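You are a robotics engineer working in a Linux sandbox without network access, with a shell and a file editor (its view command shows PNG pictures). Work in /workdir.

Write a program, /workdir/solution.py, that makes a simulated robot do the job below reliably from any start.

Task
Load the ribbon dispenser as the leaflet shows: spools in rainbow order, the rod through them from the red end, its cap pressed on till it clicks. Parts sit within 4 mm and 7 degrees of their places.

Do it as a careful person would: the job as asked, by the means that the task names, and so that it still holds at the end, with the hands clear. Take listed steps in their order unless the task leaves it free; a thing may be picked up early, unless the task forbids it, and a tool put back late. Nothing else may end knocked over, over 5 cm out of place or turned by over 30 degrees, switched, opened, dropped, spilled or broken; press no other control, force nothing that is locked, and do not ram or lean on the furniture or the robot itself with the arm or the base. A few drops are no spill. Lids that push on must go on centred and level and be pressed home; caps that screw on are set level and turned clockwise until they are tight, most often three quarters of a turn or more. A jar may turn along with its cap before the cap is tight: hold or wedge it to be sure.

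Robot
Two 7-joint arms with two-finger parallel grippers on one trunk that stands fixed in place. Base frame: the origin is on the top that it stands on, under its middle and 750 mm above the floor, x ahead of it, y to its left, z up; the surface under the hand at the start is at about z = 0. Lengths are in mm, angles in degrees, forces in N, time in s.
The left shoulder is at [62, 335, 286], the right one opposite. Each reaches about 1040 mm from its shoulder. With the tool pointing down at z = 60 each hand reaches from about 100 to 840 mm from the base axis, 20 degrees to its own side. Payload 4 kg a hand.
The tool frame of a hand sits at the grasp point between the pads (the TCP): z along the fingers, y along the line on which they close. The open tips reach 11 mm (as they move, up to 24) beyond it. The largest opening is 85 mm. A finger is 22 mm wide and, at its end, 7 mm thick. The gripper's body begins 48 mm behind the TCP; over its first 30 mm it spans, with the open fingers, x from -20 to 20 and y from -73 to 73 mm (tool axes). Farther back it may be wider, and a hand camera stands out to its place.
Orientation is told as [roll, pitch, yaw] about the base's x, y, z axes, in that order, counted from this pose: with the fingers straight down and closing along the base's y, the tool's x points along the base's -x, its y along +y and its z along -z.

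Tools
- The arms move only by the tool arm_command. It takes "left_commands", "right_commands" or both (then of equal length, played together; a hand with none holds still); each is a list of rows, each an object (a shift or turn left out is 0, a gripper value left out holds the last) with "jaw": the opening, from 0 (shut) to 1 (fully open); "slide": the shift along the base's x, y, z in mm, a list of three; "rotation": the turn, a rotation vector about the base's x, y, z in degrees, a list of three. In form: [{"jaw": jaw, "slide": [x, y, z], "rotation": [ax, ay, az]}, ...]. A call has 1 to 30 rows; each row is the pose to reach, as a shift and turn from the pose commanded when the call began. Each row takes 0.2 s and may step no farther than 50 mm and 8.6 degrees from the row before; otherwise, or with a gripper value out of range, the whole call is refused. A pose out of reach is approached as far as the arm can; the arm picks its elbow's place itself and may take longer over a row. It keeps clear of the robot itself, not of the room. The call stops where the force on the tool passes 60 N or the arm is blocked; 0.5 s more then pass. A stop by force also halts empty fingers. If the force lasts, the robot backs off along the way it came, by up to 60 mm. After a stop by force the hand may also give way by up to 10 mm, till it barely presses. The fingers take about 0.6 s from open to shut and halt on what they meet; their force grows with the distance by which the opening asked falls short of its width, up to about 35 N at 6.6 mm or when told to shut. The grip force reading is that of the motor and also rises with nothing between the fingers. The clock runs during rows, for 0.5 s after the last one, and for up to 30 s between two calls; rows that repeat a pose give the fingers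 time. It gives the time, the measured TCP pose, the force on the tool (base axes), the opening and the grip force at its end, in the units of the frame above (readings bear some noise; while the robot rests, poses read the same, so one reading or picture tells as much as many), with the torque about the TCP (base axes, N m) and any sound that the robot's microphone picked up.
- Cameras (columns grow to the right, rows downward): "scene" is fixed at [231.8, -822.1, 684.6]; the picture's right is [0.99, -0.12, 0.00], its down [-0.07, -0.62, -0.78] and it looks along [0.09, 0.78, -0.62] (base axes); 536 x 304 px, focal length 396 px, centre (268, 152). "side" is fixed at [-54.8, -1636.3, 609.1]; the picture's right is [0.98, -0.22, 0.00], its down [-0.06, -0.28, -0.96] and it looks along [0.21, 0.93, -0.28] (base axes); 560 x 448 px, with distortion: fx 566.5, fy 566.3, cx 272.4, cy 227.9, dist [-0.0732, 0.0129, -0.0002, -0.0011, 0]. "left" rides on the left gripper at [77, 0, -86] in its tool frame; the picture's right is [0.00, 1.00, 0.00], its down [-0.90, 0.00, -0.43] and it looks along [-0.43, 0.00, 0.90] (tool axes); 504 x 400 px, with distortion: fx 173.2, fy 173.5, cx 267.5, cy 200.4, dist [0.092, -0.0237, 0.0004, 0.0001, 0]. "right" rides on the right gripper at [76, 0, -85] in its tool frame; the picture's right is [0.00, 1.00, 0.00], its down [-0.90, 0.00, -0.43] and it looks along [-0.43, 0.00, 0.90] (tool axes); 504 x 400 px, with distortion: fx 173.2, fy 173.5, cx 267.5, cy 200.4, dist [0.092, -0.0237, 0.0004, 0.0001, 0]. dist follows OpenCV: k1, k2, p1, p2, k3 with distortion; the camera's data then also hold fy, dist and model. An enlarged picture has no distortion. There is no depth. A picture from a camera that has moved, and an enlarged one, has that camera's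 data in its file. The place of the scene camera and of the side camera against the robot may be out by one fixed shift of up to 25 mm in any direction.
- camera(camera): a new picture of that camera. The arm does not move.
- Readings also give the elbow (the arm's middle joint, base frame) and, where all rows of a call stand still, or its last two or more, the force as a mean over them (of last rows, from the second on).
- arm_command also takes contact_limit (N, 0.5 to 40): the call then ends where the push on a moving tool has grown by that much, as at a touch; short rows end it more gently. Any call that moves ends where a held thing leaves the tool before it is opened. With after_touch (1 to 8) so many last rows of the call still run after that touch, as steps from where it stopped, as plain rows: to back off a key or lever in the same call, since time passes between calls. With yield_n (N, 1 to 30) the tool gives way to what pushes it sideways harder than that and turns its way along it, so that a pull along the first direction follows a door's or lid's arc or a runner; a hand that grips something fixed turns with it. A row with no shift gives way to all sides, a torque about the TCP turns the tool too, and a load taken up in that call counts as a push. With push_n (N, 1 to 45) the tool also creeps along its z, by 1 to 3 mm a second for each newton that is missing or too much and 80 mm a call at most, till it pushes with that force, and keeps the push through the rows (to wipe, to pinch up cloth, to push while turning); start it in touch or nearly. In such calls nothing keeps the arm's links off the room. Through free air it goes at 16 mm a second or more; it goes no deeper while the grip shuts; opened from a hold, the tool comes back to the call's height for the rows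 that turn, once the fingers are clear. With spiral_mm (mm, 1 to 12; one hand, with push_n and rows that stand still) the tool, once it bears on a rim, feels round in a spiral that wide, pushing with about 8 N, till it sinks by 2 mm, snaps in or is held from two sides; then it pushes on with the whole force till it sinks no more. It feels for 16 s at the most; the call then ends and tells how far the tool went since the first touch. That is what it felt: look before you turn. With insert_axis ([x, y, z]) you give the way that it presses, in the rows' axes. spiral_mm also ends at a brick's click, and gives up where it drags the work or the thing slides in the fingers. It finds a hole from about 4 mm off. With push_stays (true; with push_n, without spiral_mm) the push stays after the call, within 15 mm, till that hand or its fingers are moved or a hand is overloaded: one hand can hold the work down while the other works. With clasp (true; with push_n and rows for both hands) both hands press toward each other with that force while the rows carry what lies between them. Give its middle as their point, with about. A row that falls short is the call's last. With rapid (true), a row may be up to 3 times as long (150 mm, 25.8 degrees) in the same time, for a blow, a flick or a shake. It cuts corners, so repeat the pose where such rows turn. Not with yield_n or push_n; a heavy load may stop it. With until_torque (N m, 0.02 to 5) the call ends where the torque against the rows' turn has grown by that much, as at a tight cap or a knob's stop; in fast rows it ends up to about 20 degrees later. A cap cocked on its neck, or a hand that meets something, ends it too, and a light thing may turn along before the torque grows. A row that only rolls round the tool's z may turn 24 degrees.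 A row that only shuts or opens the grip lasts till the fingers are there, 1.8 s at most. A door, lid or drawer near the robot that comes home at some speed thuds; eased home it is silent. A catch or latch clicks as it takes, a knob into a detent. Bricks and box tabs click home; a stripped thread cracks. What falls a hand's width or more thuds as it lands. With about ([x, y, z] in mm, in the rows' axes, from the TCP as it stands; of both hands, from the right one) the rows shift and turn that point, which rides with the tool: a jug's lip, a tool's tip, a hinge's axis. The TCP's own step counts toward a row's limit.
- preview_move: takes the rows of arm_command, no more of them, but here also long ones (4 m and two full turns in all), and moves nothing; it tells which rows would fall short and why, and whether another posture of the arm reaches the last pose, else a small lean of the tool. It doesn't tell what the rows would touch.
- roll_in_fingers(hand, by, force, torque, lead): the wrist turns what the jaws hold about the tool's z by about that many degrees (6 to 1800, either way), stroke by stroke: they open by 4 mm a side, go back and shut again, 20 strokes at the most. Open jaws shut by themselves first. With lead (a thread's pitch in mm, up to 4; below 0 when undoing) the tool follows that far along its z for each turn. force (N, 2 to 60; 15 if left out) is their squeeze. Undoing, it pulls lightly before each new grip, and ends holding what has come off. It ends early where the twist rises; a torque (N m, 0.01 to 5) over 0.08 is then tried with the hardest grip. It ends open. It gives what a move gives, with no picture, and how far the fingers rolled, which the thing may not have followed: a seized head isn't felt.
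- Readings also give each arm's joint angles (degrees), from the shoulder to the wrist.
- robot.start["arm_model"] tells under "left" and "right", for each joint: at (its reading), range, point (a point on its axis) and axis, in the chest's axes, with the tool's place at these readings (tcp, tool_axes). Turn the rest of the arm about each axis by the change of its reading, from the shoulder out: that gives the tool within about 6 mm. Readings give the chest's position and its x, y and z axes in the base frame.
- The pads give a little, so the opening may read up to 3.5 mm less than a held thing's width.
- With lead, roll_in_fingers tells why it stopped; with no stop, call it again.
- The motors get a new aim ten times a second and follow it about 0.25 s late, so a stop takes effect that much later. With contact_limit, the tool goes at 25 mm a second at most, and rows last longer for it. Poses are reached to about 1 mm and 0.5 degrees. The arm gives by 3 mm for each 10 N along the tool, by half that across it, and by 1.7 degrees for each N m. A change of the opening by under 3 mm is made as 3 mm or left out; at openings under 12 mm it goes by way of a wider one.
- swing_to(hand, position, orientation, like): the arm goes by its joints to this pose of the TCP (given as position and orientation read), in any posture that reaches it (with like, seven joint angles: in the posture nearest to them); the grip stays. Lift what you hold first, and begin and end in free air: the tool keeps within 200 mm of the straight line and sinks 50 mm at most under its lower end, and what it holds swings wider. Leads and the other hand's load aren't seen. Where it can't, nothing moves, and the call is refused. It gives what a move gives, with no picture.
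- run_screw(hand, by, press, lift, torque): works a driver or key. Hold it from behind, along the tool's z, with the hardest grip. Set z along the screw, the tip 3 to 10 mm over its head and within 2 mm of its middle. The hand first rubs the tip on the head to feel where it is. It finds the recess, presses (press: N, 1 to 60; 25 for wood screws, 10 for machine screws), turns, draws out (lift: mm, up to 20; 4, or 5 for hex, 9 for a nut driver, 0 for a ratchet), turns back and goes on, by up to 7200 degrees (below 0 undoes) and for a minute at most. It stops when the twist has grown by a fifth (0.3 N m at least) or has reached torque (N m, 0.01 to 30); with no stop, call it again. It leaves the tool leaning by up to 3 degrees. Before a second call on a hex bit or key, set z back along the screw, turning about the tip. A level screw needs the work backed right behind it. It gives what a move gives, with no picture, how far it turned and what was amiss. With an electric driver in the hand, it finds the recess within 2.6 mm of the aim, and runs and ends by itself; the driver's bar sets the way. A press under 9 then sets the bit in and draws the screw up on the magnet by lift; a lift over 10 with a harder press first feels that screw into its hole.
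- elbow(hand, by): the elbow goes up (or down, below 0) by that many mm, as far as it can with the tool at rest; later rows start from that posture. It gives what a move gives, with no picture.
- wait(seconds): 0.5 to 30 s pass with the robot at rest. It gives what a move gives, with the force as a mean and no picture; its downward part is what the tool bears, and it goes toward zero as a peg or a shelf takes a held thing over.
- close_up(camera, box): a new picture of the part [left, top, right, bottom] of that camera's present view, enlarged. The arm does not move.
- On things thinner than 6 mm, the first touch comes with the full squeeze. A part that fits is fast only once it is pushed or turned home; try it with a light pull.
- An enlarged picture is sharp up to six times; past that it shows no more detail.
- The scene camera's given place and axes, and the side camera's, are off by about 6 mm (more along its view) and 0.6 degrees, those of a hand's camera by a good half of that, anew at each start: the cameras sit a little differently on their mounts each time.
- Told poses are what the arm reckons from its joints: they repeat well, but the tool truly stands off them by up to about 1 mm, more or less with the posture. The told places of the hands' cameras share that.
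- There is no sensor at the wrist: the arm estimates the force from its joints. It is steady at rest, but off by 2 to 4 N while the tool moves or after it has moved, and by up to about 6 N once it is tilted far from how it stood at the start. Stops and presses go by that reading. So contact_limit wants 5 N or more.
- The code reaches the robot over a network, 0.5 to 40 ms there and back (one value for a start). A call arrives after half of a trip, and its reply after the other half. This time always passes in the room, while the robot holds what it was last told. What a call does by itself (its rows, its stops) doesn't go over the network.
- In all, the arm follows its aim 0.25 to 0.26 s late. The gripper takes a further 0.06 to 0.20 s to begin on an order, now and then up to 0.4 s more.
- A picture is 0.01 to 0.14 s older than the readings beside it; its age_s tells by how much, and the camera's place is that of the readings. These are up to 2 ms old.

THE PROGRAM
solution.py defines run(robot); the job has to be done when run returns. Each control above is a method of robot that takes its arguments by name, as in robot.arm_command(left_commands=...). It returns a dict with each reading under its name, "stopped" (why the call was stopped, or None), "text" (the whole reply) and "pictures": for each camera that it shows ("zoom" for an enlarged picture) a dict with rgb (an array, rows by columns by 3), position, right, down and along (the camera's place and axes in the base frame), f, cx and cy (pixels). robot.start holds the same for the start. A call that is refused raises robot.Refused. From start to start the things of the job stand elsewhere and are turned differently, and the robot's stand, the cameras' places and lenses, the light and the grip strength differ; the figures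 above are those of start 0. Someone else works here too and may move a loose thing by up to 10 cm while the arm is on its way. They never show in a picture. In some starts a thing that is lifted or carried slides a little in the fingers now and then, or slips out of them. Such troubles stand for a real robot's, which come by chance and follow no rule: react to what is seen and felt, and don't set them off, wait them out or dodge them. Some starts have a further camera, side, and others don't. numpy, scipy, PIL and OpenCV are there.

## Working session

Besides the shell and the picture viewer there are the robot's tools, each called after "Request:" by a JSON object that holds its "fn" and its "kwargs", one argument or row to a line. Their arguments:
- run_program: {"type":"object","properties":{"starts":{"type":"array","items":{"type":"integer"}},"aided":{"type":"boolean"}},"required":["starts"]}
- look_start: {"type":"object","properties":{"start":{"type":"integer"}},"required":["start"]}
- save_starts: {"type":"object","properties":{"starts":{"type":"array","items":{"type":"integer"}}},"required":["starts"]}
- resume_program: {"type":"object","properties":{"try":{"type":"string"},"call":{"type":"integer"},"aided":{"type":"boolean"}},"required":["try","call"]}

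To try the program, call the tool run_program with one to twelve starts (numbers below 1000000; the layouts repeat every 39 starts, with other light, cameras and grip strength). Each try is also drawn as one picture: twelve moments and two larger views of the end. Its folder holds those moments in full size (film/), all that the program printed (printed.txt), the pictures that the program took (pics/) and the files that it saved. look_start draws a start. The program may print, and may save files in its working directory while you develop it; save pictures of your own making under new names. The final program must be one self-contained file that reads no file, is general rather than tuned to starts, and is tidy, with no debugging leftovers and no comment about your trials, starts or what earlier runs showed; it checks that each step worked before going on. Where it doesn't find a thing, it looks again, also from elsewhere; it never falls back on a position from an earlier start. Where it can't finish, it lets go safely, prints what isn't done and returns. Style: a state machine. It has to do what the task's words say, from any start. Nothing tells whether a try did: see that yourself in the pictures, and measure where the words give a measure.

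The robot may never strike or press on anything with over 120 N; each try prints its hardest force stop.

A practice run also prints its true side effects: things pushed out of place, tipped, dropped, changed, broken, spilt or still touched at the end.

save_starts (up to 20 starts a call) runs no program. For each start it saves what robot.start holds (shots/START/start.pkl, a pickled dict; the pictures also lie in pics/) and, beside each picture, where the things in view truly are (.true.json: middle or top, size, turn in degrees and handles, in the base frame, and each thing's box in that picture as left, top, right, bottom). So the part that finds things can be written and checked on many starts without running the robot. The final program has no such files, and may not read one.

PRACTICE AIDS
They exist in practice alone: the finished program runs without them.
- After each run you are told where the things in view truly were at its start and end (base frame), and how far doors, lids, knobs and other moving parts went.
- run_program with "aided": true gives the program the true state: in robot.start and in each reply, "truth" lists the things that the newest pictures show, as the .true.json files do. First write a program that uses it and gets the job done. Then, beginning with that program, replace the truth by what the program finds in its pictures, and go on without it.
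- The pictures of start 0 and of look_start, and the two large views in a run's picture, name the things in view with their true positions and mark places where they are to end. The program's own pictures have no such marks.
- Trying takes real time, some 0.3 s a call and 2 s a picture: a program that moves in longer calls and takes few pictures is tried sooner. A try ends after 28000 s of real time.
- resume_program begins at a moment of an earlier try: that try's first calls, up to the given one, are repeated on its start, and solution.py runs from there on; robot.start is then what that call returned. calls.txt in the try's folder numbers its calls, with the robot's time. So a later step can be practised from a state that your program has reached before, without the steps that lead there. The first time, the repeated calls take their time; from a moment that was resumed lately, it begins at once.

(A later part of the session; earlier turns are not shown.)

```bash
cd /workdir; cat src/f_eyes.py
```

```text
# ------------------------------------------------------------------- looking

# A spool's top seen along a ray of a hand camera; a mark names one spool at one place.
Sighting = namedtuple("Sighting", "camera told ray mark error")

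# A camera may be rolled about a line of sight, and is tipped so that its fingers,
# which begin at this slope below its axis, keep out of the view.
ROLLS = make_pose(np.zeros((8, 3)), turn(np.outer(range(0, 360, 45), Z)) @ turn(-12 * X))
FINGERS_SLOPE = 0.16


def sight_lines(tilts, count=8):
    """Lines of sight from all round, tilted so far from straight down."""
    return [np.sin(tilt) * out - np.cos(tilt) * Z for tilt in np.radians(tilts)
            for out in circle(1, 0, count if tilt else 1)]


def looking_along(views, point, line):
    """Makes those views cheaper that see a point along a line."""
    sights = [unit((view.route.poses[0] @ view.arm.mount)[:3, 3] - point) for view in views]
    return best_first(view._replace(cost=view.cost - 14 * abs(sight @ line))
                      for view, sight in zip(views, sights))


class Eyes:
    """Takes pictures with the hand cameras and keeps the room up to date from them."""

    def __init__(self, robot, room, arms, planner):
        self.robot, self.room, self.arms, self.planner = robot, room, arms, planner
        self.first, self.album, self.sightings, self.moves = {}, [], [], Counter()
        self.searched = np.zeros(room.CELLS, bool)
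        self.label_votes = 0.0
        self.confirmed = set()  # the things that the newest picture has shown
        feet = np.vstack([MAST[:7, :3], *(arm.chain.shoulder + circle(90, 0) for arm in arms),
                          *(arm.body()[0, :10, :3] for arm in arms)])
        room.clear(beyond_hull(feet, room.spots) < 50)
        for name in ("scene", "left", "right"):
            lens = next((arm.lens for arm in arms if arm.name == name), Lens())
            self.first[name] = Picture(robot.start["pictures"][name], lens, self.robot_balls())
            self.first[name].balance()
            self.map_ground(self.first[name])

    def robot_balls(self):
        parts = [np.vstack([arm.chain.column, arm.body(filling=hand_filling(arm.gap))[0]])
                 for arm in self.arms]
        return np.vstack([MAST, *parts])

    def covers(self, *names):
        """The things that may hide the named ones, held things included."""
        held = [arm.carried for arm in self.arms if arm.load and arm.load.name not in names]
        return self.room.others("rod rest", *names) + held

    def close_up(self, arm, points, border=15.0):
        """An enlarged picture of the points, with a border of so many mm round them."""
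        view = copy(self.first[arm.name])
        view.told = arm.pose @ arm.mount
        pixels = view.project(points)
        ahead = pixels[:, 0] > -1e4
        if not ahead.any():
            raise Setback(f"the {arm.name} camera looks the wrong way")
        pixels = pixels[ahead].clip(0, view.size)
        middle = (pixels.min(axis=0) + pixels.max(axis=0)) / 2
        half = np.ptp(pixels, axis=0) / 2 + border * view.scale(points[ahead].mean(axis=0))
        half = np.maximum(half, max(36, 0.6 * half.max()))
        box = np.concatenate([(middle - half).clip(0), np.minimum(middle + half, view.size)])
        data = self.robot.close_up(camera=arm.name, box=box.round().tolist())["pictures"]["zoom"]
        return Picture(data, arm.lens, self.robot_balls())

    def views(self, arms, points, lines, distances, covers=()):
        """Options from which a camera has the points in clear view along one of the lines."""
        options = []
        for arm in arms:
            sight = np.linalg.inv(arm.mount)
            robot = np.vstack([MAST, arm.chain.column, arm.other.chain.column])
            if arm.other.claim is not None:
                robot = np.vstack([robot, arm.other.body(filling=hand_filling(arm.other.gap))[0]])
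            routes = []
            for line, (rank, away) in product(lines, enumerate(distances)):
                eye = points.mean(axis=0) - away * line
                rays = balls(np.linspace(points, eye, 30)[2:].reshape(-1, 3), 0)
                if ball_gaps(rays[None], robot) > 0 and not any(
                        cover.hides(eye, points).any() for cover in covers):
                    routes += [route_by(camera @ sight, cost=0.5 * rank + self.staleness(camera))
                               for camera in aimed(eye, line, Z) @ ROLLS
                               if np.all(local(camera, points) @ (0, 1, -FINGERS_SLOPE) < 0)]
            options += self.planner.errands(arm, routes)
        return best_first(options)

    def staleness(self, camera):
        """How much a view repeats the last ones."""
        changes = [np.linalg.norm(difference(picture.told, camera), axis=1)
                   for picture in self.album]
        return sum(3 * np.exp(-shift / 400 - twist / 40) for shift, twist in changes)

    def look_from(self, options):
        """Goes to the best of the views and looks; returns the arm and its picture."""
        arm = self.planner.reach(options).arm
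        return arm, self.look(arm)

    def look(self, arm):
        data = self.robot.camera(camera=arm.name)["pictures"][arm.name]
        picture = Picture(data, arm.lens, self.robot_balls())
        self.notice(picture)
        return picture

    def notice(self, picture):
        """Checks the known things against a picture and seeks the others in it."""
        self.album, self.confirmed = [*self.album[-5:], picture], set()
        held = [arm.load.name for arm in self.arms if arm.load]
        for name, follow, seek in (("dispenser", self.follow_dispenser, self.seek_dispenser),
                                   ("rod", self.follow_rod, self.seek_rod),
                                   *((name, self.follow_part, self.seek_part)
                                     for name in (*RAINBOW, "cap"))):
            if self.room.knows(name):
                follow(name, picture)
            if not self.room.knows(name) and name not in held:
                seek(name, picture)
        if "rod rest" in self.room.things and "leaflet" not in self.room.things:
            self.seek_leaflet()
        self.map_ground(picture)
        self.calibrate()

    def confirm(self, name, pose):
        self.room.put(name, pose)
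        self.confirmed.add(name)

    def explore(self, near):
        """Looks at ground near a point that has not been searched; tells whether any was left."""
        spots = self.room.spots
        reach = np.min([np.linalg.norm(spots - arm.chain.shoulder, axis=2) for arm in self.arms], 0)
        for _ in range(8):
            left = ~self.searched & (reach < 930) & (self.room.margin(spots)[1] > -15)
            left &= spots[..., 0] > -60
            worth = left * (ndimage.gaussian_filter(left * 1.0, 5)
                            * np.exp(-np.linalg.norm(spots - near, axis=2) / 150))
            if not left.any():
                break
            spot = spots[np.unravel_index(worth.argmax(), worth.shape)]
            self.searched |= np.linalg.norm(spots - spot, axis=2) < 70
            leaflet = [thing for thing in self.room.others() if thing.name == "leaflet"]
            views = self.views(self.arms, spot[None] + 30 * Z, sight_lines((0, 20, 40)),
                               (300, 240, 380), leaflet)
            if views:
                self.look_from(views)
                return True
        return False

    def lose(self, name):
        """Starts a new search; the earlier pictures are out of date."""
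        self.room.lose(name)
        self.searched[:] = False
        self.album = self.album[-1:]

    def map_ground(self, picture):
        spots = self.room.spots
        seen = picture.shows(spots.reshape(-1, 3), self.covers()).reshape(self.room.CELLS)
        self.room.clear(seen & is_wood(picture.sample(picture.tones, spots)))
        if any(picture.lens is arm.lens for arm in self.arms):
            offset = picture.eye - spots
            self.searched |= seen & (offset[..., 2] / (offset ** 2).sum(axis=2) > 1 / 650)

    def on_free_ground(self, point):
        return self.room.margin(point)[1] > -15 and not any(
            thing.distances(point[None])[0] < 0 for thing in self.room.others()
            if thing.name == "leaflet")

    @staticmethod
    def in_good_view(picture, thing, covers):
        """Whether a long thing is near and shows its outline; the dispenser, also across it."""
        _, normals, (motion,) = traced(picture, thing, freedoms([thing.pose[:3, 0]]), covers)
        across = (np.abs((motion * normals).sum(axis=1)) > 0.25).sum()
        return (len(normals) > 80 and (across > 40 or thing.name == "rod")
                and np.linalg.norm(picture.eye - thing.position) < 480)

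    # The spools and the cap

    def follow_part(self, name, picture):
        thing, covers = self.room.things[name], self.covers(name)
        share = colour_share(picture, thing, covers, glare=True)
        if share is None or picture.scale(thing.position) < 0.3 or name in self.room.fitted:
            return
        fit = fit_outline([picture], name, thing.pose, freedoms([8 * X, 8 * Y]), covers)
        if miscoloured(picture, Thing(name, fit.pose), covers):
            self.lose(name)
        elif fit.quality > (0.42 if stands_out(picture, name, fit, covers) else 0.55):
            self.confirm(name, fit.pose)
            self.note_sighting(picture, name, fit)
        elif share < 0.45 and picture.shows(placed(thing.pose, thing.shape.corners)).all():
            self.lose(name)

    def seek_part(self, name, picture):
        covers, best = self.covers(name), None
        if name in self.room.lost and self.room.knows("dispenser") and self.at_home(picture, name):
            self.room.fit(name, HOMES[name])
            return
        for pixel in blobs(picture, name):
            point = picture.on_level(pixel, 20)[0]
            if self.on_free_ground(point) and picture.scale(point) > 0.25:
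                fit = self.identify(name, picture, pixel, covers, thorough=name in self.room.lost)
                if fit and (best is None or fit.quality > best.quality):
                    best = fit
        if best:
            self.moves[name] += 1
            self.confirm(name, best.pose)
            self.note_sighting(picture, name, best)
            if self.room.knows("dispenser") and self.near_home(name, best.pose):
                self.room.fit(name, HOMES[name])

    def identify(self, name, picture, pixel, covers, thorough):
        """The best fit of a spool or the cap at a pixel, if there is a good one."""
        heights = [height for height in (28, 42, 58, 75) if thorough and any(
            thing.distances(picture.on_level(pixel, height))[0] < 26 for thing in covers
            if thing.name != "leaflet")]
        poses, fits = resting_poses(picture, name, pixel, heights)[:None if thorough else 1], []
        if heights and name in RAINBOW and "dispenser" in self.room.things:
            slots = np.array([self.room.home(spool) for spool in RAINBOW])
            slot = slots[np.linalg.norm(picture.project(slots[:, :3, 3]) - pixel, axis=1).argmin()]
            poses.insert(0, (slot, freedoms([3 * slot[:3, 2]])))
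        for pose, twists in poses:
            fit = fit_outline([picture], name, pose, twists, covers)
            taken = any(cover.distances(fit.pose[None, :3, 3])[0] < 8 for cover in covers
                        if cover.name in (*RAINBOW, "cap"))
            if (fit.count > 30 and not taken and stands_out(picture, name, fit, covers)
                    and not miscoloured(picture, Thing(name, fit.pose), covers)):
                fits.append(fit._replace(quality=fit.quality + 0.02 * (1 - len(twists))))
                if fit.quality > 0.85:
                    break
        best = max(fits, key=lambda fit: fit.quality, default=None)
        return best if best and best.quality > 0.45 else None

    def examine(self, arm, name):
        """Tells from an enlarged picture how a spool or the cap lies after it was lost."""
        thing = self.room.things[name]
        picture = self.close_up(arm, placed(thing.pose, thing.shape.corners), 20)
        pixel = picture.project(thing.position)
        fit = self.identify(name, picture, pixel, self.covers(name), thorough=True)
        if fit:
            self.confirm(name, fit.pose)

    def note_sighting(self, picture, name, fit):
        top = fit.pose[:3, 3] + SPOOL_HALF * Z
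        offset = picture.eye - top
        away = np.linalg.norm(offset)
        if (name in RAINBOW and on_table(Thing(name, fit.pose)) and fit.quality > 0.6
                and offset[2] > 0.55 * away):
            camera = [arm.lens for arm in self.arms].index(picture.lens)
            self.sightings.append(Sighting(camera, picture.told, unit(local(picture.pose, top)),
                                           f"{name} {self.moves[name]}",
                                           0.4 + 0.002 * away ** 2 / offset[2]))

    def calibrate(self):
        """Finds how the hand cameras sit, such that all sightings of each spool agree."""
        if len(self.sightings) < 6:
            return
        cameras, told, rays, marks, errors = map(np.array, zip(*self.sightings))
        marks = np.unique(marks, return_inverse=True)[1]
        blend = (marks == marks[:, None]) / errors ** 2
        blend /= blend.sum(axis=1, keepdims=True)

        def misses(values):
            offsets = values.reshape(2, 6)[cameras]
            poses = told @ make_pose(offsets[:, :3], turn(offsets[:, 3:]))
            eyes, lines = poses[:, :3, 3], (poses[:, :3, :3] @ rays[..., None])[..., 0]
            tops = (eyes + lines * (2 * SPOOL_HALF - eyes[:, 2:]) / lines[:, 2:])[:, :2]
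            return np.concatenate([((tops - blend @ tops) / errors[:, None]).ravel(),
                                   values / np.tile(np.repeat((2.5, 0.3), 3), 2)])

        start = np.concatenate([arm.lens.offset for arm in self.arms])
        offsets = least_squares(misses, start, loss="soft_l1", max_nfev=8).x.reshape(2, 6)
        for arm, offset in zip(self.arms, offsets):
            arm.lens.offset = offset

    def measure_load(self, arm, picture):
        """Measures how a spool or the cap lies in the fingers of the picture's own hand.

        Its distance from the camera can be told only as far as its face is in view.
        """
        jaw, sight = arm.pose[:3, 1], unit(arm.carried.position - picture.eye)
        depth = max(abs(sight @ arm.carried.axis) ** 2, 0.2) * sight
        self.measure(arm, [picture], None, lambda slack: freedoms(
            [4 * slack * np.cross(jaw, sight), 1.5 * jaw, 4 * slack * depth], [7 * slack * jaw]))

    @staticmethod
    def measure(arm, pictures, covers, twists):
        """Fits an arm's load where it should be, and with more slack in case it has slid."""
        load = arm.carried
        close, loose = (fit_outline(pictures, load.name, load.pose, twists(slack), covers)
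                        for slack in (1, 3.5))
        best = loose if loose.quality > close.quality + 0.08 else close
        if best.quality < 0.45:
            raise Setback("the part cannot be made out in the fingers")
        arm.hold(best.pose)

    def near_home(self, name, pose):
        home = self.room.home(name)
        askew = angle(pose[:3, 2], home[:3, 2])
        return distance(pose, home) < 6 and min(askew, 180 - askew) < 11

    def rides_high(self, picture, name):
        """Whether a fitted spool's colour shows above the outline that it has in its slot."""
        spool = self.room.things[name]
        points = placed(shifted(spool.pose, PERCH * Z), SPOOL.paint)
        points = points[picture.shows(points, self.covers(name))
                        & ~spool.hides(picture.eye, 2 * points - picture.eye, -3.5)]
        coloured = has_colour(picture.sample(picture.tones, points), name)
        return len(points) >= 12 and coloured.mean() > 0.5

    def at_home(self, picture, name):
        """Whether a spool is down in its slot, or the cap on the rod; None if it is out of view."""
        home, covers = self.room.home(name), self.covers(name)
        share = colour_share(picture, Thing(name, home), covers)
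        if share is None or picture.scale(home[:3, 3]) < 0.45:
            return None
        twists = freedoms([4 * home[:3, 2], 2 * home[:3, 1], 3 * Z], 4 * home[:3, :2].T)
        fit = fit_outline([picture], name, home, twists, covers)
        if fit.count < 25:
            return None
        return bool(fit.quality > 0.33 and share > 0.4 and self.near_home(name, fit.pose))

    # The dispenser

    def refer(self, picture):
        """Corrects a picture's camera pose such that it shows the dispenser where it is known."""
        pose = self.room.things["dispenser"].pose
        fit = fit_outline([picture], "dispenser", pose,
                          freedoms(3 * np.eye(3), [0.3 * X, 0.3 * Y, 0.7 * Z]),
                          self.covers("dispenser"))
        if fit.quality < 0.55:
            self.lose("dispenser")
            raise Setback("the dispenser cannot be made out")
        picture.correction = pose @ np.linalg.inv(fit.pose) @ picture.correction
        return picture

    def follow_dispenser(self, name, picture):
        thing, covers = self.room.things[name], self.covers(name)
        if not self.in_good_view(picture, thing, covers):
            return
        twists = freedoms([15 * thing.pose[:3, 0], 8 * thing.pose[:3, 1]], [3 * Z])
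        fit = fit_outline([picture], name, thing.pose, twists, covers)
        rivals = [fit_outline([picture], name, shifted(fit.pose, fit.pose[:3, 0] * x),
                              freedoms([X, Y], [Z]), covers, search=False)
                  for x in DIVIDERS if x]
        doubt = max(rival.quality * min(rival.count / max(fit.count, 1), 1) for rival in rivals)
        if fit.quality > max(0.3, doubt - 0.03):
            self.confirm(name, fit.pose)
            self.read_label([picture])
        else:
            self.lose(name)

    def seek_dispenser(self, name, _picture):
        covers = self.covers(name, *self.room.fitted)
        fits = [fit_outline(self.album, name, pose, freedoms([14 * X, 14 * Y], [5 * Z]), covers)
                for score, pose in best_places(name, pale_wood_view(self.album, 28, covers))
                if score > 0.1 and self.on_free_ground(pose[:3, 3])]
        best = max(fits, key=lambda fit: fit.quality, default=None)
        if best and best.quality > (0.3 if self.room.fitted else 0.42) and best.count > 150 and any(
                self.in_good_view(picture, Thing(name, best.pose), covers)
                for picture in self.album):
            before = self.room.things.get(name)
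            back = before is not None and before.pose[:3, 0] @ best.pose[:3, 0] < 0
            self.room.put(name, best.pose @ make_pose(rotation=turn(180 * back * Z)))
            self.label_votes = 0.0
            self.read_label(self.album)

    def read_label(self, pictures):
        """Turns the dispenser's frame round if its label shows on the other side."""
        pose = self.room.things["dispenser"].pose
        self.label_votes += label_evidence(pictures, pose, self.covers("dispenser"))
        if self.label_votes < 0 and not self.room.fitted:
            self.room.put("dispenser", pose @ make_pose(rotation=turn(180 * Z)))
            self.label_votes *= -1

    # The rod, its rest and the leaflet

    def fit_rod(self, pictures, pose, slack=1.0):
        """Fits the rod where it lies; its quality is the worse of the shaft's and the knob's.

        The knob is faint against the table, which a very clear shaft makes up for.
        """
        covers, along, across = self.covers("rod"), pose[:3, 2], unit(np.cross(Z, pose[:3, 2]))
        fit = fit_outline(pictures, "rod", pose,
                          freedoms([12 * slack * along, 6 * slack * across], [2 * slack * Z]),
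                          covers)
        knob = fit_outline(pictures, "knob", fit.pose, freedoms([3 * along, 2 * across]), covers)
        allowance = 0.1 + 2 * max(fit.quality - 0.68, 0)
        return fit._replace(quality=min(fit.quality, knob.quality + allowance))

    def measure_held_rod(self, arm, pictures):
        """Measures how the rod lies in one hand's fingers from the other hand's pictures."""
        along, across = arm.carried.axis, arm.pose[:3, 1]
        up = np.cross(along, across)
        self.measure(arm, pictures, self.covers("rod"), lambda slack: freedoms(
            [4 * slack * along, 1.5 * across, 2 * slack * up], [3 * slack * across, 1.2 * up]))

    def follow_rod(self, name, picture):
        """Follows the rod; once it is threaded, only its knob is left to go by."""
        thing, covers = self.room.things[name], self.covers(name)
        knob_in_view = picture.shows(placed(thing.pose, KNOB.corners), covers).mean()
        scale = picture.scale(thing.position)
        if self.room.travel_left(thing) is not None:
            if knob_in_view < 0.85 or scale < 0.7 or "dispenser" not in self.confirmed:
                return
            twists = freedoms([6 * thing.axis, 2 * unit(np.cross(Z, thing.axis))])
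            fit = fit_outline([picture], "knob", thing.pose, twists, covers)
        elif knob_in_view > 0.7 and scale > 0.4 and self.in_good_view(picture, thing, covers):
            fit = self.fit_rod([picture], thing.pose)
        else:
            return
        if fit.quality > 0.25:
            self.confirm_rod(fit.pose)
        elif scale > 0.7:
            self.lose(name)

    def confirm_rod(self, pose):
        """Notes the rod's place, and whether it is at home or on its rest."""
        self.confirm("rod", pose)
        left = self.room.travel_left(self.room.things["rod"])
        if left is not None and left < 8:
            self.room.fit("rod", np.linalg.inv(self.room.things["dispenser"].pose) @ pose)
        elif abs(pose[2, 3] - ROD_REST_HEIGHT) < 0.1:
            middle = placed(pose, [REST_FROM_KNOB * Z])[0] * (1, 1, 0)
            self.room.put("rod rest", aimed(middle, Z, pose[:3, 2]))

    def seek_rod(self, name, picture):
        """Seeks the rod on its rest; once it was lost, also on the table and in the dispenser.

        It then takes two pictures to tell at which height it lies. The dispenser has to be
        known, since its walls look like the rod.
        """
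        if not self.room.knows("dispenser"):
            return
        covers, fits, lost = self.covers(name), [], name in self.room.lost
        for knob, tip in ((ROD_REST_HEIGHT,) * 2, (12, 4))[:1 + lost]:
            view = pale_wood_view(self.album, (knob + tip) / 2, covers)
            for score, pose in best_places(name, view):
                if score > 0.2 and self.on_free_ground(pose[:3, 3]):
                    axis = pose[:3, 0] * ROD_TIP + (tip - knob) * Z
                    guess = aimed(pose[:3, 3] + knob * Z, axis, Z)
                    fits.append(self.fit_rod(self.album, guess, 1.8))
        if lost:
            fits = [fit for fit in fits if parallax(self.album, fit.pose[:3, 3], covers) > 15]
        if lost and "dispenser" in self.confirmed:
            home = self.room.home(name)
            fits += [self.fit_rod([picture], shifted(home, -left * home[:3, 2]), 0.7)
                     for left in range(0, 160, 14)]
        best = max(fits, key=lambda fit: fit.quality, default=None)
        if best and best.quality > 0.42:
            self.confirm_rod(best.pose)

    def seek_leaflet(self):
        """Looks for the leaflet on either side of the rod's rest."""
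        for side in (0, 180):
            pose = self.room.things["rod rest"].pose @ make_pose(rotation=turn(side * Z))
            pose = shifted(pose, 100 * pose[:3, 1])
            fit = fit_outline(self.album, "leaflet", pose, freedoms([40 * X, 40 * Y], [4 * Z]))
            face = placed(fit.pose, lattice(range(-180, 181, 20), (0,), (0,))
                          + 0.1 * np.array([0, LEAFLET_LEAN, LEAFLET_HEIGHT]))
            tones = np.vstack([picture.sample(picture.tones, face[picture.shows(face)])
                               for picture in self.album])
            if fit.quality > 0.55 and fit.count > 70 and is_wood(tones).mean() < 0.3:
                self.room.put("leaflet", fit.pose)
```

Request:
{"fn": "run_program", "kwargs": {
  "starts": [200,201,202,203,204,205,206,207,208,209,210,211]
}}

```text
start 200: the program ran to its end; ended at 469 s after 268 calls; force stops 0; side effects: none; picture: runs/025_start200/film.png
truly, at the start (base frame, mm): ribbon dispenser middle [326.0, -16.0, 29.0], turned -78.0 degrees; red spool middle [438.0, -282.0, 11.0], turned -170.0 degrees; orange spool middle [366.0, 314.0, 11.0], turned 145.0 degrees; yellow spool middle [177.0, -225.0, 11.0], turned 154.0 degrees; green spool middle [207.0, 112.0, 11.0], turned 152.0 degrees; teal spool middle [390.0, 218.0, 11.0], turned -151.0 degrees; blue spool middle [483.0, -376.0, 11.0], turned -12.0 degrees; purple spool middle [100.0, 133.0, 11.0], turned -17.0 degrees; pink spool middle [260.0, -192.0, 11.0], turned -104.0 degrees; wooden rod middle [439.0, 9.0, 28.0], turned -168.0 degrees; end cap middle [200.0, -95.0, 13.0], turned -27.0 degrees; leaflet middle [632.0, 52.0, 133.0], turned -78.0 degrees; rod rest middle [435.0, 24.0, 15.0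], turned -78.0 degrees; flameless candle middle [501.0, -639.0, 32.0], turned -79.0 degrees; candle cup middle [402.0, -658.0, 9.0], turned -79.0 degrees; corner post middle [456.0, -749.0, 80.0], turned 11.0 degrees
truly, at the end (base frame, mm): ribbon dispenser middle [326.0, -14.0, 29.0], turned -77.0 degrees; red spool middle [305.0, 79.0, 39.0], turned -167.0 degrees; orange spool middle [311.0, 52.0, 39.0], turned -167.0 degrees; yellow spool middle [317.0, 26.0, 39.0], turned -167.0 degrees; green spool middle [323.0, -1.0, 39.0], turned -167.0 degrees; teal spool middle [329.0, -28.0, 39.0], turned -167.0 degrees; blue spool middle [335.0, -55.0, 39.0], turned 13.0 degrees; purple spool middle [341.0, -82.0, 39.0], turned -167.0 degrees; pink spool middle [348.0, -109.0, 39.0], turned -167.0 degrees; wooden rod middle [324.0, -9.0, 39.0], turned -167.0 degrees; end cap middle [355.0, -145.0, 39.0], turned -167.0 degrees; rod rest middle [436.0, 24.0, 15.0], turned -78.0 degrees; leaflet middle [632.0, 52.0, 133.0], turned -78.0 degrees; burner cap middle [287.0, 828.0, 185.0], turned -79.0 degrees
Done: the spools are in rainbow order, the rod is through them and its cap is on.

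start 201: the program ran to its end; ended at 509 s after 267 calls; force stops 0; side effects: none; picture: runs/025_start201/film.png
truly, at the start (base frame, mm): ribbon dispenser middle [260.0, -70.0, 29.0], turned -79.0 degrees; red spool middle [216.0, -308.0, 11.0], turned -14.0 degrees; orange spool middle [140.0, 66.0, 11.0], turned -151.0 degrees; yellow spool middle [120.0, -212.0, 11.0], turned 106.0 degrees; green spool middle [192.0, 189.0, 11.0], turned -13.0 degrees; teal spool middle [337.0, 223.0, 11.0], turned -136.0 degrees; blue spool middle [158.0, -364.0, 11.0], turned 119.0 degrees; purple spool middle [69.0, 148.0, 11.0], turned 124.0 degrees; pink spool middle [394.0, -328.0, 11.0], turned 80.0 degrees; wooden rod middle [373.0, -48.0, 28.0], turned -169.0 degrees; end cap middle [275.0, -440.0, 13.0], turned 121.0 degrees; leaflet middle [568.0, -10.0, 133.0], turned -79.0 degrees; flameless candle middle [430.0, -709.0, 32.0], turned -79.0 degrees; corner post middle [385.0, -820.0, 80.0], turned 11.0 degrees; rod rest middle [370.0, -33.0, 15.0], turned -79.0 degrees; corner post middle [326.0, -831.0, 80.0], turned -79.0 degrees
truly, at the end (base frame, mm): ribbon dispenser middle [259.0, -69.0, 29.0], turned -78.0 degrees; red spool middle [239.0, 25.0, 39.0], turned 12.0 degrees; orange spool middle [245.0, -3.0, 39.0], turned 12.0 degrees; yellow spool middle [250.0, -29.0, 39.0], turned -168.0 degrees; green spool middle [256.0, -56.0, 39.0], turned -168.0 degrees; teal spool middle [262.0, -83.0, 39.0], turned -168.0 degrees; blue spool middle [267.0, -110.0, 40.0], turned -168.0 degrees; purple spool middle [273.0, -137.0, 39.0], turned -168.0 degrees; pink spool middle [279.0, -165.0, 39.0], turned -168.0 degrees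; wooden rod middle [258.0, -64.0, 39.0], turned -168.0 degrees; end cap middle [286.0, -201.0, 39.0], turned -168.0 degrees; rod rest middle [370.0, -33.0, 15.0], turned -79.0 degrees; leaflet middle [568.0, -10.0, 133.0], turned -79.0 degrees; flameless candle middle [430.0, -709.0, 32.0], turned -79.0 degrees; candle cup middle [332.0, -729.0, 9.0], turned -79.0 degrees; corner post middle [385.0, -820.0, 80.0], turned 11.0 degrees
Done: the spools are in rainbow order, the rod is through them and its cap is on.

start 202: the program ran to its end; ended at 519 s after 299 calls; force stops 0; side effects: none; picture: runs/025_start202/film.png
truly, at the start (base frame, mm): ribbon dispenser middle [330.0, -141.0, 29.0], turned -79.0 degrees; red spool middle [191.0, -222.0, 11.0], turned -14.0 degrees; orange spool middle [48.0, 183.0, 11.0], turned -35.0 degrees; yellow spool middle [187.0, -457.0, 11.0], turned -34.0 degrees; green spool middle [175.0, -14.0, 11.0], turned -150.0 degrees; teal spool middle [328.0, 138.0, 11.0], turned -41.0 degrees; blue spool middle [400.0, -444.0, 11.0], turned 176.0 degrees; purple spool middle [400.0, 84.0, 11.0], turned 131.0 degrees; pink spool middle [588.0, -406.0, 11.0], turned 86.0 degrees; wooden rod middle [444.0, -119.0, 28.0], turned -169.0 degrees; end cap middle [293.0, -435.0, 13.0], turned -168.0 degrees; leaflet middle [638.0, -81.0, 133.0], turned -79.0 degrees; rod rest middle [440.0, -104.0, 15.0], turned -79.0 degrees; flameless candle middle [501.0, -780.0, 32.0], turned -79.0 degrees; candle cup middle [403.0, -799.0, 9.0], turned -79.0 degrees
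truly, at the end (base frame, mm): ribbon dispenser middle [328.0, -140.0, 29.0], turned -77.0 degrees; red spool middle [307.0, -46.0, 39.0], turned 13.0 degrees; orange spool middle [313.0, -73.0, 39.0], turned -167.0 degrees; yellow spool middle [319.0, -100.0, 39.0], turned 13.0 degrees; green spool middle [325.0, -126.0, 39.0], turned -167.0 degrees; teal spool middle [331.0, -154.0, 39.0], turned -167.0 degrees; blue spool middle [337.0, -180.0, 39.0], turned -167.0 degrees; purple spool middle [343.0, -206.0, 39.0], turned 13.0 degrees; pink spool middle [349.0, -234.0, 39.0], turned -167.0 degrees; wooden rod middle [327.0, -135.0, 39.0], turned -168.0 degrees; end cap middle [357.0, -271.0, 39.0], turned 12.0 degrees; rod rest middle [440.0, -104.0, 15.0], turned -79.0 degrees; leaflet middle [638.0, -81.0, 133.0], turned -79.0 degrees; burner cap middle [287.0, 686.0, 185.0], turned -79.0 degrees
seat (pink): stopped (right hand): the held thing left the tool; the commanded pose is now the measured one
Done: the spools are in rainbow order, the rod is through them and its cap is on.

start 203: the program ran to its end; ended at 445 s after 249 calls; force stops 0; side effects: none; picture: runs/025_start203/film.png
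truly, at the start (base frame, mm): ribbon dispenser middle [326.0, -54.0, 29.0], turned -77.0 degrees; red spool middle [230.0, -165.0, 11.0], turned -113.0 degrees; orange spool middle [452.0, 310.0, 11.0], turned -33.0 degrees; yellow spool middle [438.0, -311.0, 11.0], turned 54.0 degrees; green spool middle [117.0, -8.0, 11.0], turned 26.0 degrees; teal spool middle [364.0, 172.0, 11.0], turned 31.0 degrees; blue spool middle [309.0, -246.0, 11.0], turned 145.0 degrees; purple spool middle [70.0, 177.0, 11.0], turned -3.0 degrees; pink spool middle [188.0, -425.0, 11.0], turned 155.0 degrees; wooden rod middle [438.0, -28.0, 28.0], turned -167.0 degrees; end cap middle [301.0, -330.0, 13.0], turned -170.0 degrees; rod rest middle [434.0, -13.0, 15.0], turned -77.0 degrees; leaflet middle [631.0, 17.0, 133.0], turned -77.0 degrees; flameless candle middle [501.0, -709.0, 32.0], turned -79.0 degrees; candle cup middle [403.0, -729.0, 9.0], turned -79.0 degrees; corner post middle [456.0, -820.0, 80.0], turned 11.0 degrees
truly, at the end (base frame, mm): ribbon dispenser middle [325.0, -54.0, 29.0], turned -77.0 degrees; red spool middle [303.0, 39.0, 39.0], turned 13.0 degrees; orange spool middle [309.0, 12.0, 39.0], turned -167.0 degrees; yellow spool middle [315.0, -14.0, 39.0], turned 13.0 degrees; green spool middle [322.0, -41.0, 39.0], turned -167.0 degrees; teal spool middle [328.0, -68.0, 39.0], turned 13.0 degrees; blue spool middle [334.0, -94.0, 39.0], turned 13.0 degrees; purple spool middle [341.0, -121.0, 39.0], turned -167.0 degrees; pink spool middle [347.0, -148.0, 39.0], turned 13.0 degrees; wooden rod middle [323.0, -49.0, 39.0], turned -167.0 degrees; end cap middle [355.0, -185.0, 39.0], turned -167.0 degrees; rod rest middle [434.0, -13.0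, 15.0], turned -77.0 degrees; leaflet middle [631.0, 17.0, 133.0], turned -77.0 degrees; flameless candle middle [501.0, -709.0, 32.0], turned -79.0 degrees; candle cup middle [403.0, -729.0, 9.0], turned -79.0 degrees
Done: the spools are in rainbow order, the rod is through them and its cap is on.

start 204: the program ran to its end; ended at 556 s after 306 calls; force stops 0; side effects: none; picture: runs/025_start204/film.png
truly, at the start (base frame, mm): ribbon dispenser middle [169.0, -33.0, 29.0], turned -131.0 degrees; red spool middle [280.0, -191.0, 11.0], turned 178.0 degrees; orange spool middle [259.0, 202.0, 11.0], turned 110.0 degrees; yellow spool middle [226.0, -275.0, 11.0], turned 152.0 degrees; green spool middle [443.0, 263.0, 11.0], turned 172.0 degrees; teal spool middle [324.0, 305.0, 11.0], turned -6.0 degrees; blue spool middle [532.0, -276.0, 11.0], turned 87.0 degrees; purple spool middle [308.0, 89.0, 11.0], turned 180.0 degrees; pink spool middle [445.0, -309.0, 11.0], turned -22.0 degrees; wooden rod middle [431.0, -70.0, 28.0], turned -164.0 degrees; end cap middle [392.0, -270.0, 13.0], turned -128.0 degrees; rod rest middle [426.0, -56.0, 15.0], turned -74.0 degrees; leaflet middle [621.0, -17.0, 133.0], turned -74.0 degrees
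truly, at the end (base frame, mm): ribbon dispenser middle [169.0, -34.0, 29.0], turned -131.0 degrees; red spool middle [232.0, 38.0, 39.0], turned 139.0 degrees; orange spool middle [214.0, 18.0, 39.0], turned -41.0 degrees; yellow spool middle [196.0, -3.0, 39.0], turned 139.0 degrees; green spool middle [178.0, -24.0, 39.0], turned -41.0 degrees; teal spool middle [159.0, -44.0, 39.0], turned -41.0 degrees; blue spool middle [142.0, -64.0, 39.0], turned -41.0 degrees; purple spool middle [123.0, -86.0, 39.0], turned 139.0 degrees; pink spool middle [104.0, -107.0, 39.0], turned 139.0 degrees; wooden rod middle [172.0, -30.0, 39.0], turned -41.0 degrees; end cap middle [80.0, -135.0, 39.0], turned -41.0 degrees; rod rest middle [426.0, -56.0, 15.0], turned -74.0 degrees; flameless candle middle [501.0, -709.0, 32.0], turned -79.0 degrees; candle cup middle [403.0, -729.0, 9.0], turned -79.0 degrees
seat (green): stopped (left hand): the held thing left the tool; the commanded pose is now the measured one
brace (cap): the arms are in each other's way
brace (cap): the arms are in each other's way
Done: the spools are in rainbow order, the rod is through them and its cap is on.

start 205: the program ran to its end; ended at 505 s after 273 calls; force stops 0; side effects: none; picture: runs/025_start205/film.png
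truly, at the start (base frame, mm): ribbon dispenser middle [306.0, -165.0, 29.0], turned -67.0 degrees; red spool middle [370.0, -476.0, 11.0], turned 138.0 degrees; orange spool middle [370.0, 157.0, 11.0], turned -79.0 degrees; yellow spool middle [399.0, -330.0, 11.0], turned 142.0 degrees; green spool middle [163.0, 52.0, 11.0], turned 10.0 degrees; teal spool middle [331.0, 249.0, 11.0], turned 67.0 degrees; blue spool middle [192.0, -401.0, 11.0], turned -149.0 degrees; purple spool middle [168.0, 167.0, 11.0], turned 170.0 degrees; pink spool middle [519.0, -280.0, 11.0], turned -110.0 degrees; wooden rod middle [413.0, -120.0, 28.0], turned -157.0 degrees; end cap middle [475.0, -446.0, 13.0], turned -170.0 degrees; flameless candle middle [501.0, -709.0, 32.0], turned -79.0 degrees; corner post middle [456.0, -820.0, 80.0], turned 11.0 degrees; corner post middle [397.0, -831.0, 80.0], turned -79.0 degrees; candle cup middle [403.0, -729.0, 9.0], turned -79.0 degrees; leaflet middle [595.0, -43.0, 133.0], turned -67.0 degrees
truly, at the end (base frame, mm): ribbon dispenser middle [312.0, -162.0, 29.0], turned -71.0 degrees; red spool middle [281.0, -71.0, 39.0], turned -161.0 degrees; orange spool middle [290.0, -97.0, 39.0], turned -161.0 degrees; yellow spool middle [299.0, -123.0, 39.0], turned 19.0 degrees; green spool middle [308.0, -149.0, 39.0], turned -161.0 degrees; teal spool middle [317.0, -175.0, 40.0], turned -161.0 degrees; blue spool middle [326.0, -201.0, 39.0], turned 19.0 degrees; purple spool middle [335.0, -228.0, 39.0], turned 19.0 degrees; pink spool middle [345.0, -254.0, 39.0], turned -161.0 degrees; wooden rod middle [310.0, -157.0, 39.0], turned -161.0 degrees; end cap middle [356.0, -289.0, 39.0], turned 19.0 degrees; rod rest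 middle [406.0, -107.0, 15.0], turned -67.0 degrees; leaflet middle [595.0, -43.0, 133.0], turned -67.0 degrees; flameless candle middle [501.0, -709.0, 32.0], turned -79.0 degrees; candle cup middle [403.0, -729.0, 9.0], turned -79.0 degrees; corner post middle [456.0, -820.0, 80.0], turned 11.0 degrees
seat (purple): stopped (right hand): the held thing left the tool; the commanded pose is now the measured one
Done: the spools are in rainbow order, the rod is through them and its cap is on.

start 206: the program ran to its end; ended at 522 s after 286 calls; force stops 0; side effects: none; picture: runs/025_start206/film.png
truly, at the start (base frame, mm): ribbon dispenser middle [228.0, -99.0, 29.0], turned 126.0 degrees; red spool middle [406.0, -212.0, 11.0], turned 127.0 degrees; orange spool middle [267.0, 194.0, 11.0], turned 149.0 degrees; yellow spool middle [321.0, -346.0, 11.0], turned 34.0 degrees; green spool middle [319.0, 278.0, 11.0], turned 90.0 degrees; teal spool middle [390.0, 163.0, 11.0], turned -36.0 degrees; blue spool middle [166.0, -255.0, 11.0], turned 14.0 degrees; purple spool middle [92.0, 85.0, 11.0], turned -147.0 degrees; pink spool middle [479.0, -401.0, 11.0], turned -48.0 degrees; wooden rod middle [444.0, -48.0, 28.0], turned -169.0 degrees; end cap middle [584.0, -298.0, 13.0], turned 16.0 degrees; leaflet middle [638.0, -10.0, 133.0], turned -79.0 degrees; rod rest middle [440.0, -33.0, 15.0], turned -79.0 degrees; flameless candle middle [501.0, -709.0, 32.0], turned -79.0 degrees; candle cup middle [403.0, -729.0, 9.0], turned -79.0 degrees
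truly, at the end (base frame, mm): ribbon dispenser middle [329.0, -100.0, 29.0], turned 98.0 degrees; red spool middle [342.0, -195.0, 39.0], turned -172.0 degrees; orange spool middle [338.0, -168.0, 39.0], turned -172.0 degrees; yellow spool middle [335.0, -141.0, 39.0], turned -172.0 degrees; green spool middle [331.0, -114.0, 39.0], turned 8.0 degrees; teal spool middle [327.0, -86.0, 39.0], turned 8.0 degrees; blue spool middle [323.0, -58.0, 39.0], turned 8.0 degrees; purple spool middle [319.0, -31.0, 39.0], turned -172.0 degrees; pink spool middle [316.0, -4.0, 39.0], turned 8.0 degrees; wooden rod middle [330.0, -106.0, 39.0], turned -172.0 degrees; end cap middle [311.0, 32.0, 39.0], turned -172.0 degrees; rod rest middle [440.0, -33.0, 15.0], turned -79.0 degrees; leaflet middle [638.0, -10.0, 133.0], turned -79.0 degrees; burner cap middle [287.0, 757.0, 185.0], turned -79.0 degrees; burner grate middle [170.0, 734.0, 185.0], turned -79.0 degrees; burner cap middle [52.0, 711.0, 185.0], turned -79.0 degrees
brace (cap): stopped (left hand): the held thing left the tool; the commanded pose is now the measured one
Done: the spools are in rainbow order, the rod is through them and its cap is on.

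start 207: the program ran to its end; ended at 606 s after 311 calls; force stops 0; side effects: none; picture: runs/025_start207/film.png
truly, at the start (base frame, mm): ribbon dispenser middle [134.0, -177.0, 29.0], turned 160.0 degrees; red spool middle [311.0, -251.0, 11.0], turned -19.0 degrees; orange spool middle [326.0, 138.0, 11.0], turned 59.0 degrees; yellow spool middle [459.0, -368.0, 11.0], turned -98.0 degrees; green spool middle [122.0, 55.0, 11.0], turned -46.0 degrees; teal spool middle [281.0, -25.0, 11.0], turned -47.0 degrees; blue spool middle [175.0, -377.0, 11.0], turned 129.0 degrees; purple spool middle [309.0, 278.0, 11.0], turned 57.0 degrees; pink spool middle [548.0, -418.0, 11.0], turned -67.0 degrees; wooden rod middle [444.0, -119.0, 28.0], turned -169.0 degrees; end cap middle [343.0, -311.0, 13.0], turned 45.0 degrees; rod rest middle [440.0, -104.0, 15.0], turned -79.0 degrees; leaflet middle [638.0, -81.0, 133.0], turned -79.0 degrees; flameless candle middle [501.0, -780.0, 32.0], turned -79.0 degrees; candle cup middle [403.0, -799.0, 9.0], turned -79.0 degrees; corner post middle [456.0, -891.0, 80.0], turned 11.0 degrees
truly, at the end (base frame, mm): ribbon dispenser middle [150.0, -98.0, 29.0], turned -140.0 degrees; red spool middle [224.0, -37.0, 39.0], turned -50.0 degrees; orange spool middle [203.0, -54.0, 39.0], turned 130.0 degrees; yellow spool middle [181.0, -72.0, 40.0], turned 130.0 degrees; green spool middle [160.0, -90.0, 39.0], turned -50.0 degrees; teal spool middle [139.0, -107.0, 39.0], turned -50.0 degrees; blue spool middle [118.0, -125.0, 39.0], turned -50.0 degrees; purple spool middle [96.0, -142.0, 39.0], turned -50.0 degrees; pink spool middle [75.0, -160.0, 39.0], turned -50.0 degrees; wooden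 rod middle [153.0, -94.0, 39.0], turned 130.0 degrees; end cap middle [46.0, -183.0, 39.0], turned 130.0 degrees; rod rest middle [440.0, -104.0, 15.0], turned -79.0 degrees
brace (cap): the arms are in each other's way
brace (cap): the arms are in each other's way
brace (cap): the arms are in each other's way
brace (cap): the arms are in each other's way
Done: the spools are in rainbow order, the rod is through them and its cap is on.

start 208: the program ran to its end; ended at 459 s after 250 calls; force stops 0; side effects: none; picture: runs/025_start208/film.png
truly, at the start (base frame, mm): ribbon dispenser middle [330.0, -70.0, 29.0], turned -79.0 degrees; red spool middle [193.0, -214.0, 11.0], turned 96.0 degrees; orange spool middle [404.0, 192.0, 11.0], turned 98.0 degrees; yellow spool middle [392.0, -281.0, 11.0], turned 31.0 degrees; green spool middle [356.0, 278.0, 11.0], turned -143.0 degrees; teal spool middle [206.0, 119.0, 11.0], turned -17.0 degrees; blue spool middle [171.0, -115.0, 11.0], turned 143.0 degrees; purple spool middle [292.0, 216.0, 11.0], turned -70.0 degrees; pink spool middle [232.0, -345.0, 11.0], turned 131.0 degrees; wooden rod middle [444.0, -48.0, 28.0], turned -169.0 degrees; end cap middle [506.0, -247.0, 13.0], turned -164.0 degrees; leaflet middle [638.0, -10.0, 133.0], turned -79.0 degrees; rod rest middle [440.0, -33.0, 15.0], turned -79.0 degrees
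truly, at the end (base frame, mm): ribbon dispenser middle [331.0, -69.0, 29.0], turned -79.0 degrees; red spool middle [313.0, 25.0, 39.0], turned -169.0 degrees; orange spool middle [318.0, -2.0, 40.0], turned 11.0 degrees; yellow spool middle [323.0, -29.0, 39.0], turned -169.0 degrees; green spool middle [329.0, -56.0, 39.0], turned -169.0 degrees; teal spool middle [334.0, -82.0, 39.0], turned 11.0 degrees; blue spool middle [339.0, -109.0, 39.0], turned -169.0 degrees; purple spool middle [344.0, -136.0, 39.0], turned -169.0 degrees; pink spool middle [350.0, -164.0, 39.0], turned 11.0 degrees; wooden rod middle [331.0, -63.0, 39.0], turned -169.0 degrees; end cap middle [357.0, -200.0, 39.0], turned 11.0 degrees; rod rest middle [441.0, -33.0, 15.0], turned -79.0 degrees; leaflet middle [638.0, -10.0, 133.0], turned -79.0 degrees
Done: the spools are in rainbow order, the rod is through them and its cap is on.

start 209: the program ran to its end; ended at 480 s after 274 calls; force stops 0; side effects: none; picture: runs/025_start209/film.png
truly, at the start (base frame, mm): ribbon dispenser middle [325.0, -142.0, 29.0], turned -80.0 degrees; red spool middle [527.0, -379.0, 11.0], turned -121.0 degrees; orange spool middle [186.0, 178.0, 11.0], turned 26.0 degrees; yellow spool middle [324.0, -433.0, 11.0], turned 100.0 degrees; green spool middle [362.0, 256.0, 11.0], turned 170.0 degrees; teal spool middle [399.0, 147.0, 11.0], turned -94.0 degrees; blue spool middle [179.0, -277.0, 11.0], turned -86.0 degrees; purple spool middle [335.0, 77.0, 11.0], turned 97.0 degrees; pink spool middle [264.0, -530.0, 11.0], turned 43.0 degrees; wooden rod middle [438.0, -122.0, 28.0], turned -170.0 degrees; end cap middle [452.0, -483.0, 13.0], turned -173.0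 degrees; leaflet middle [633.0, -86.0, 133.0], turned -80.0 degrees; rod rest middle [435.0, -107.0, 15.0], turned -80.0 degrees; flameless candle middle [501.0, -780.0, 32.0], turned -79.0 degrees
truly, at the end (base frame, mm): ribbon dispenser middle [323.0, -142.0, 29.0], turned -79.0 degrees; red spool middle [305.0, -48.0, 39.0], turned -169.0 degrees; orange spool middle [310.0, -75.0, 39.0], turned 11.0 degrees; yellow spool middle [315.0, -102.0, 39.0], turned -169.0 degrees; green spool middle [321.0, -129.0, 39.0], turned 11.0 degrees; teal spool middle [326.0, -156.0, 39.0], turned -169.0 degrees; blue spool middle [331.0, -183.0, 39.0], turned 11.0 degrees; purple spool middle [337.0, -210.0, 40.0], turned 11.0 degrees; pink spool middle [342.0, -238.0, 39.0], turned -169.0 degrees; wooden rod middle [322.0, -137.0, 39.0], turned -169.0 degrees; end cap middle [349.0, -274.0, 39.0], turned 11.0 degrees; rod rest middle [435.0, -107.0, 15.0], turned -80.0 degrees; leaflet middle [633.0, -86.0, 133.0], turned -80.0 degrees; burner cap middle [287.0, 686.0, 185.0], turned -79.0 degrees
Done: the spools are in rainbow order, the rod is through them and its cap is on.

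start 210: the program ran to its end; ended at 563 s after 299 calls; force stops 0; side effects: none; picture: runs/025_start210/film.png
truly, at the start (base frame, mm): ribbon dispenser middle [126.0, -142.0, 29.0], turned -66.0 degrees; red spool middle [460.0, -415.0, 11.0], turned 56.0 degrees; orange spool middle [381.0, 187.0, 11.0], turned -167.0 degrees; yellow spool middle [358.0, -400.0, 11.0], turned -44.0 degrees; green spool middle [197.0, 41.0, 11.0], turned 176.0 degrees; teal spool middle [367.0, 65.0, 11.0], turned -51.0 degrees; blue spool middle [367.0, -242.0, 11.0], turned -41.0 degrees; purple spool middle [86.0, 171.0, 11.0], turned 178.0 degrees; pink spool middle [589.0, -441.0, 11.0], turned -58.0 degrees; wooden rod middle [444.0, -119.0, 28.0], turned -169.0 degrees; end cap middle [204.0, -319.0, 13.0], turned 73.0 degrees; rod rest middle [440.0, -104.0, 15.0], turned -79.0 degrees; leaflet middle [638.0, -81.0, 133.0], turned -79.0 degrees; flameless candle middle [501.0, -780.0, 32.0], turned -79.0 degrees; candle cup middle [403.0, -799.0, 9.0], turned -79.0 degrees; corner post middle [456.0, -891.0, 80.0], turned 11.0 degrees
truly, at the end (base frame, mm): ribbon dispenser middle [151.0, -100.0, 29.0], turned -141.0 degrees; red spool middle [226.0, -39.0, 39.0], turned -51.0 degrees; orange spool middle [204.0, -57.0, 39.0], turned -51.0 degrees; yellow spool middle [183.0, -74.0, 39.0], turned -51.0 degrees; green spool middle [161.0, -92.0, 39.0], turned 129.0 degrees; teal spool middle [140.0, -109.0, 39.0], turned -51.0 degrees; blue spool middle [118.0, -126.0, 39.0], turned -51.0 degrees; purple spool middle [97.0, -144.0, 39.0], turned 129.0 degrees; pink spool middle [76.0, -161.0, 39.0], turned -51.0 degrees; wooden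 rod middle [155.0, -97.0, 39.0], turned 129.0 degrees; end cap middle [47.0, -185.0, 39.0], turned 129.0 degrees; rod rest middle [441.0, -104.0, 15.0], turned -79.0 degrees
brace (cap): the arms are in each other's way
Done: the spools are in rainbow order, the rod is through them and its cap is on.

start 211: the program ran to its end; ended at 450 s after 248 calls; force stops 0; side effects: none; picture: runs/025_start211/film.png
truly, at the start (base frame, mm): ribbon dispenser middle [337.0, -75.0, 29.0], turned -75.0 degrees; red spool middle [454.0, -301.0, 11.0], turned -168.0 degrees; orange spool middle [392.0, 271.0, 11.0], turned 111.0 degrees; yellow spool middle [146.0, -244.0, 11.0], turned -164.0 degrees; green spool middle [236.0, 354.0, 11.0], turned -8.0 degrees; teal spool middle [191.0, 111.0, 11.0], turned 109.0 degrees; blue spool middle [557.0, -258.0, 11.0], turned -130.0 degrees; purple spool middle [131.0, 219.0, 11.0], turned -97.0 degrees; pink spool middle [312.0, -287.0, 11.0], turned -115.0 degrees; wooden rod middle [449.0, -44.0, 28.0], turned -165.0 degrees; end cap middle [192.0, -149.0, 13.0], turned 107.0 degrees; leaflet middle [640.0, 8.0, 133.0], turned -75.0 degrees; rod rest middle [444.0, -30.0, 15.0], turned -75.0 degrees
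truly, at the end (base frame, mm): ribbon dispenser middle [337.0, -74.0, 29.0], turned -74.0 degrees; red spool middle [311.0, 19.0, 39.0], turned -164.0 degrees; orange spool middle [319.0, -8.0, 39.0], turned 16.0 degrees; yellow spool middle [326.0, -34.0, 39.0], turned -164.0 degrees; green spool middle [334.0, -61.0, 39.0], turned -164.0 degrees; teal spool middle [341.0, -87.0, 39.0], turned -164.0 degrees; blue spool middle [348.0, -114.0, 39.0], turned -164.0 degrees; purple spool middle [356.0, -141.0, 39.0], turned 16.0 degrees; pink spool middle [363.0, -167.0, 39.0], turned -164.0 degrees; wooden rod middle [335.0, -69.0, 39.0], turned -164.0 degrees; end cap middle [373.0, -203.0, 39.0], turned -165.0 degrees; rod rest middle [445.0, -30.0, 15.0], turned -75.0 degrees; leaflet middle [640.0, 8.0, 133.0], turned -75.0 degrees; burner cap middle [287.0, 828.0, 185.0], turned -79.0 degrees
Done: the spools are in rainbow order, the rod is through them and its cap is on.
```

```bash
cd /workdir; ls runs | tail -14; ls runs/025_start210 runs/025_start210/film; cat runs/025_start210/printed.txt; md5sum solution.py; cp solution.py tmp/solution_025.py; rm -rf tmp/src_025; cp -r src tmp/src_025
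```

```text
024_start122
024_start123
025_start200
025_start201
025_start202
025_start203
025_start204
025_start205
025_start206
025_start207
025_start208
025_start209
025_start210
025_start211
runs/025_start210:
calls.txt
film
film.png
pics
printed.txt
solution.py

runs/025_start210/film:
00_0s.png
01_30s.png
02_56s.png
03_83s.png
04_107s.png
05_135s.png
06_181s.png
07_229s.png
08_285s.png
09_366s.png
10_451s.png
11_563s.png
brace (cap): the arms are in each other's way
Done: the spools are in rainbow order, the rod is through them and its cap is on.
d8d0027345342aba972525e424399460  solution.py
```

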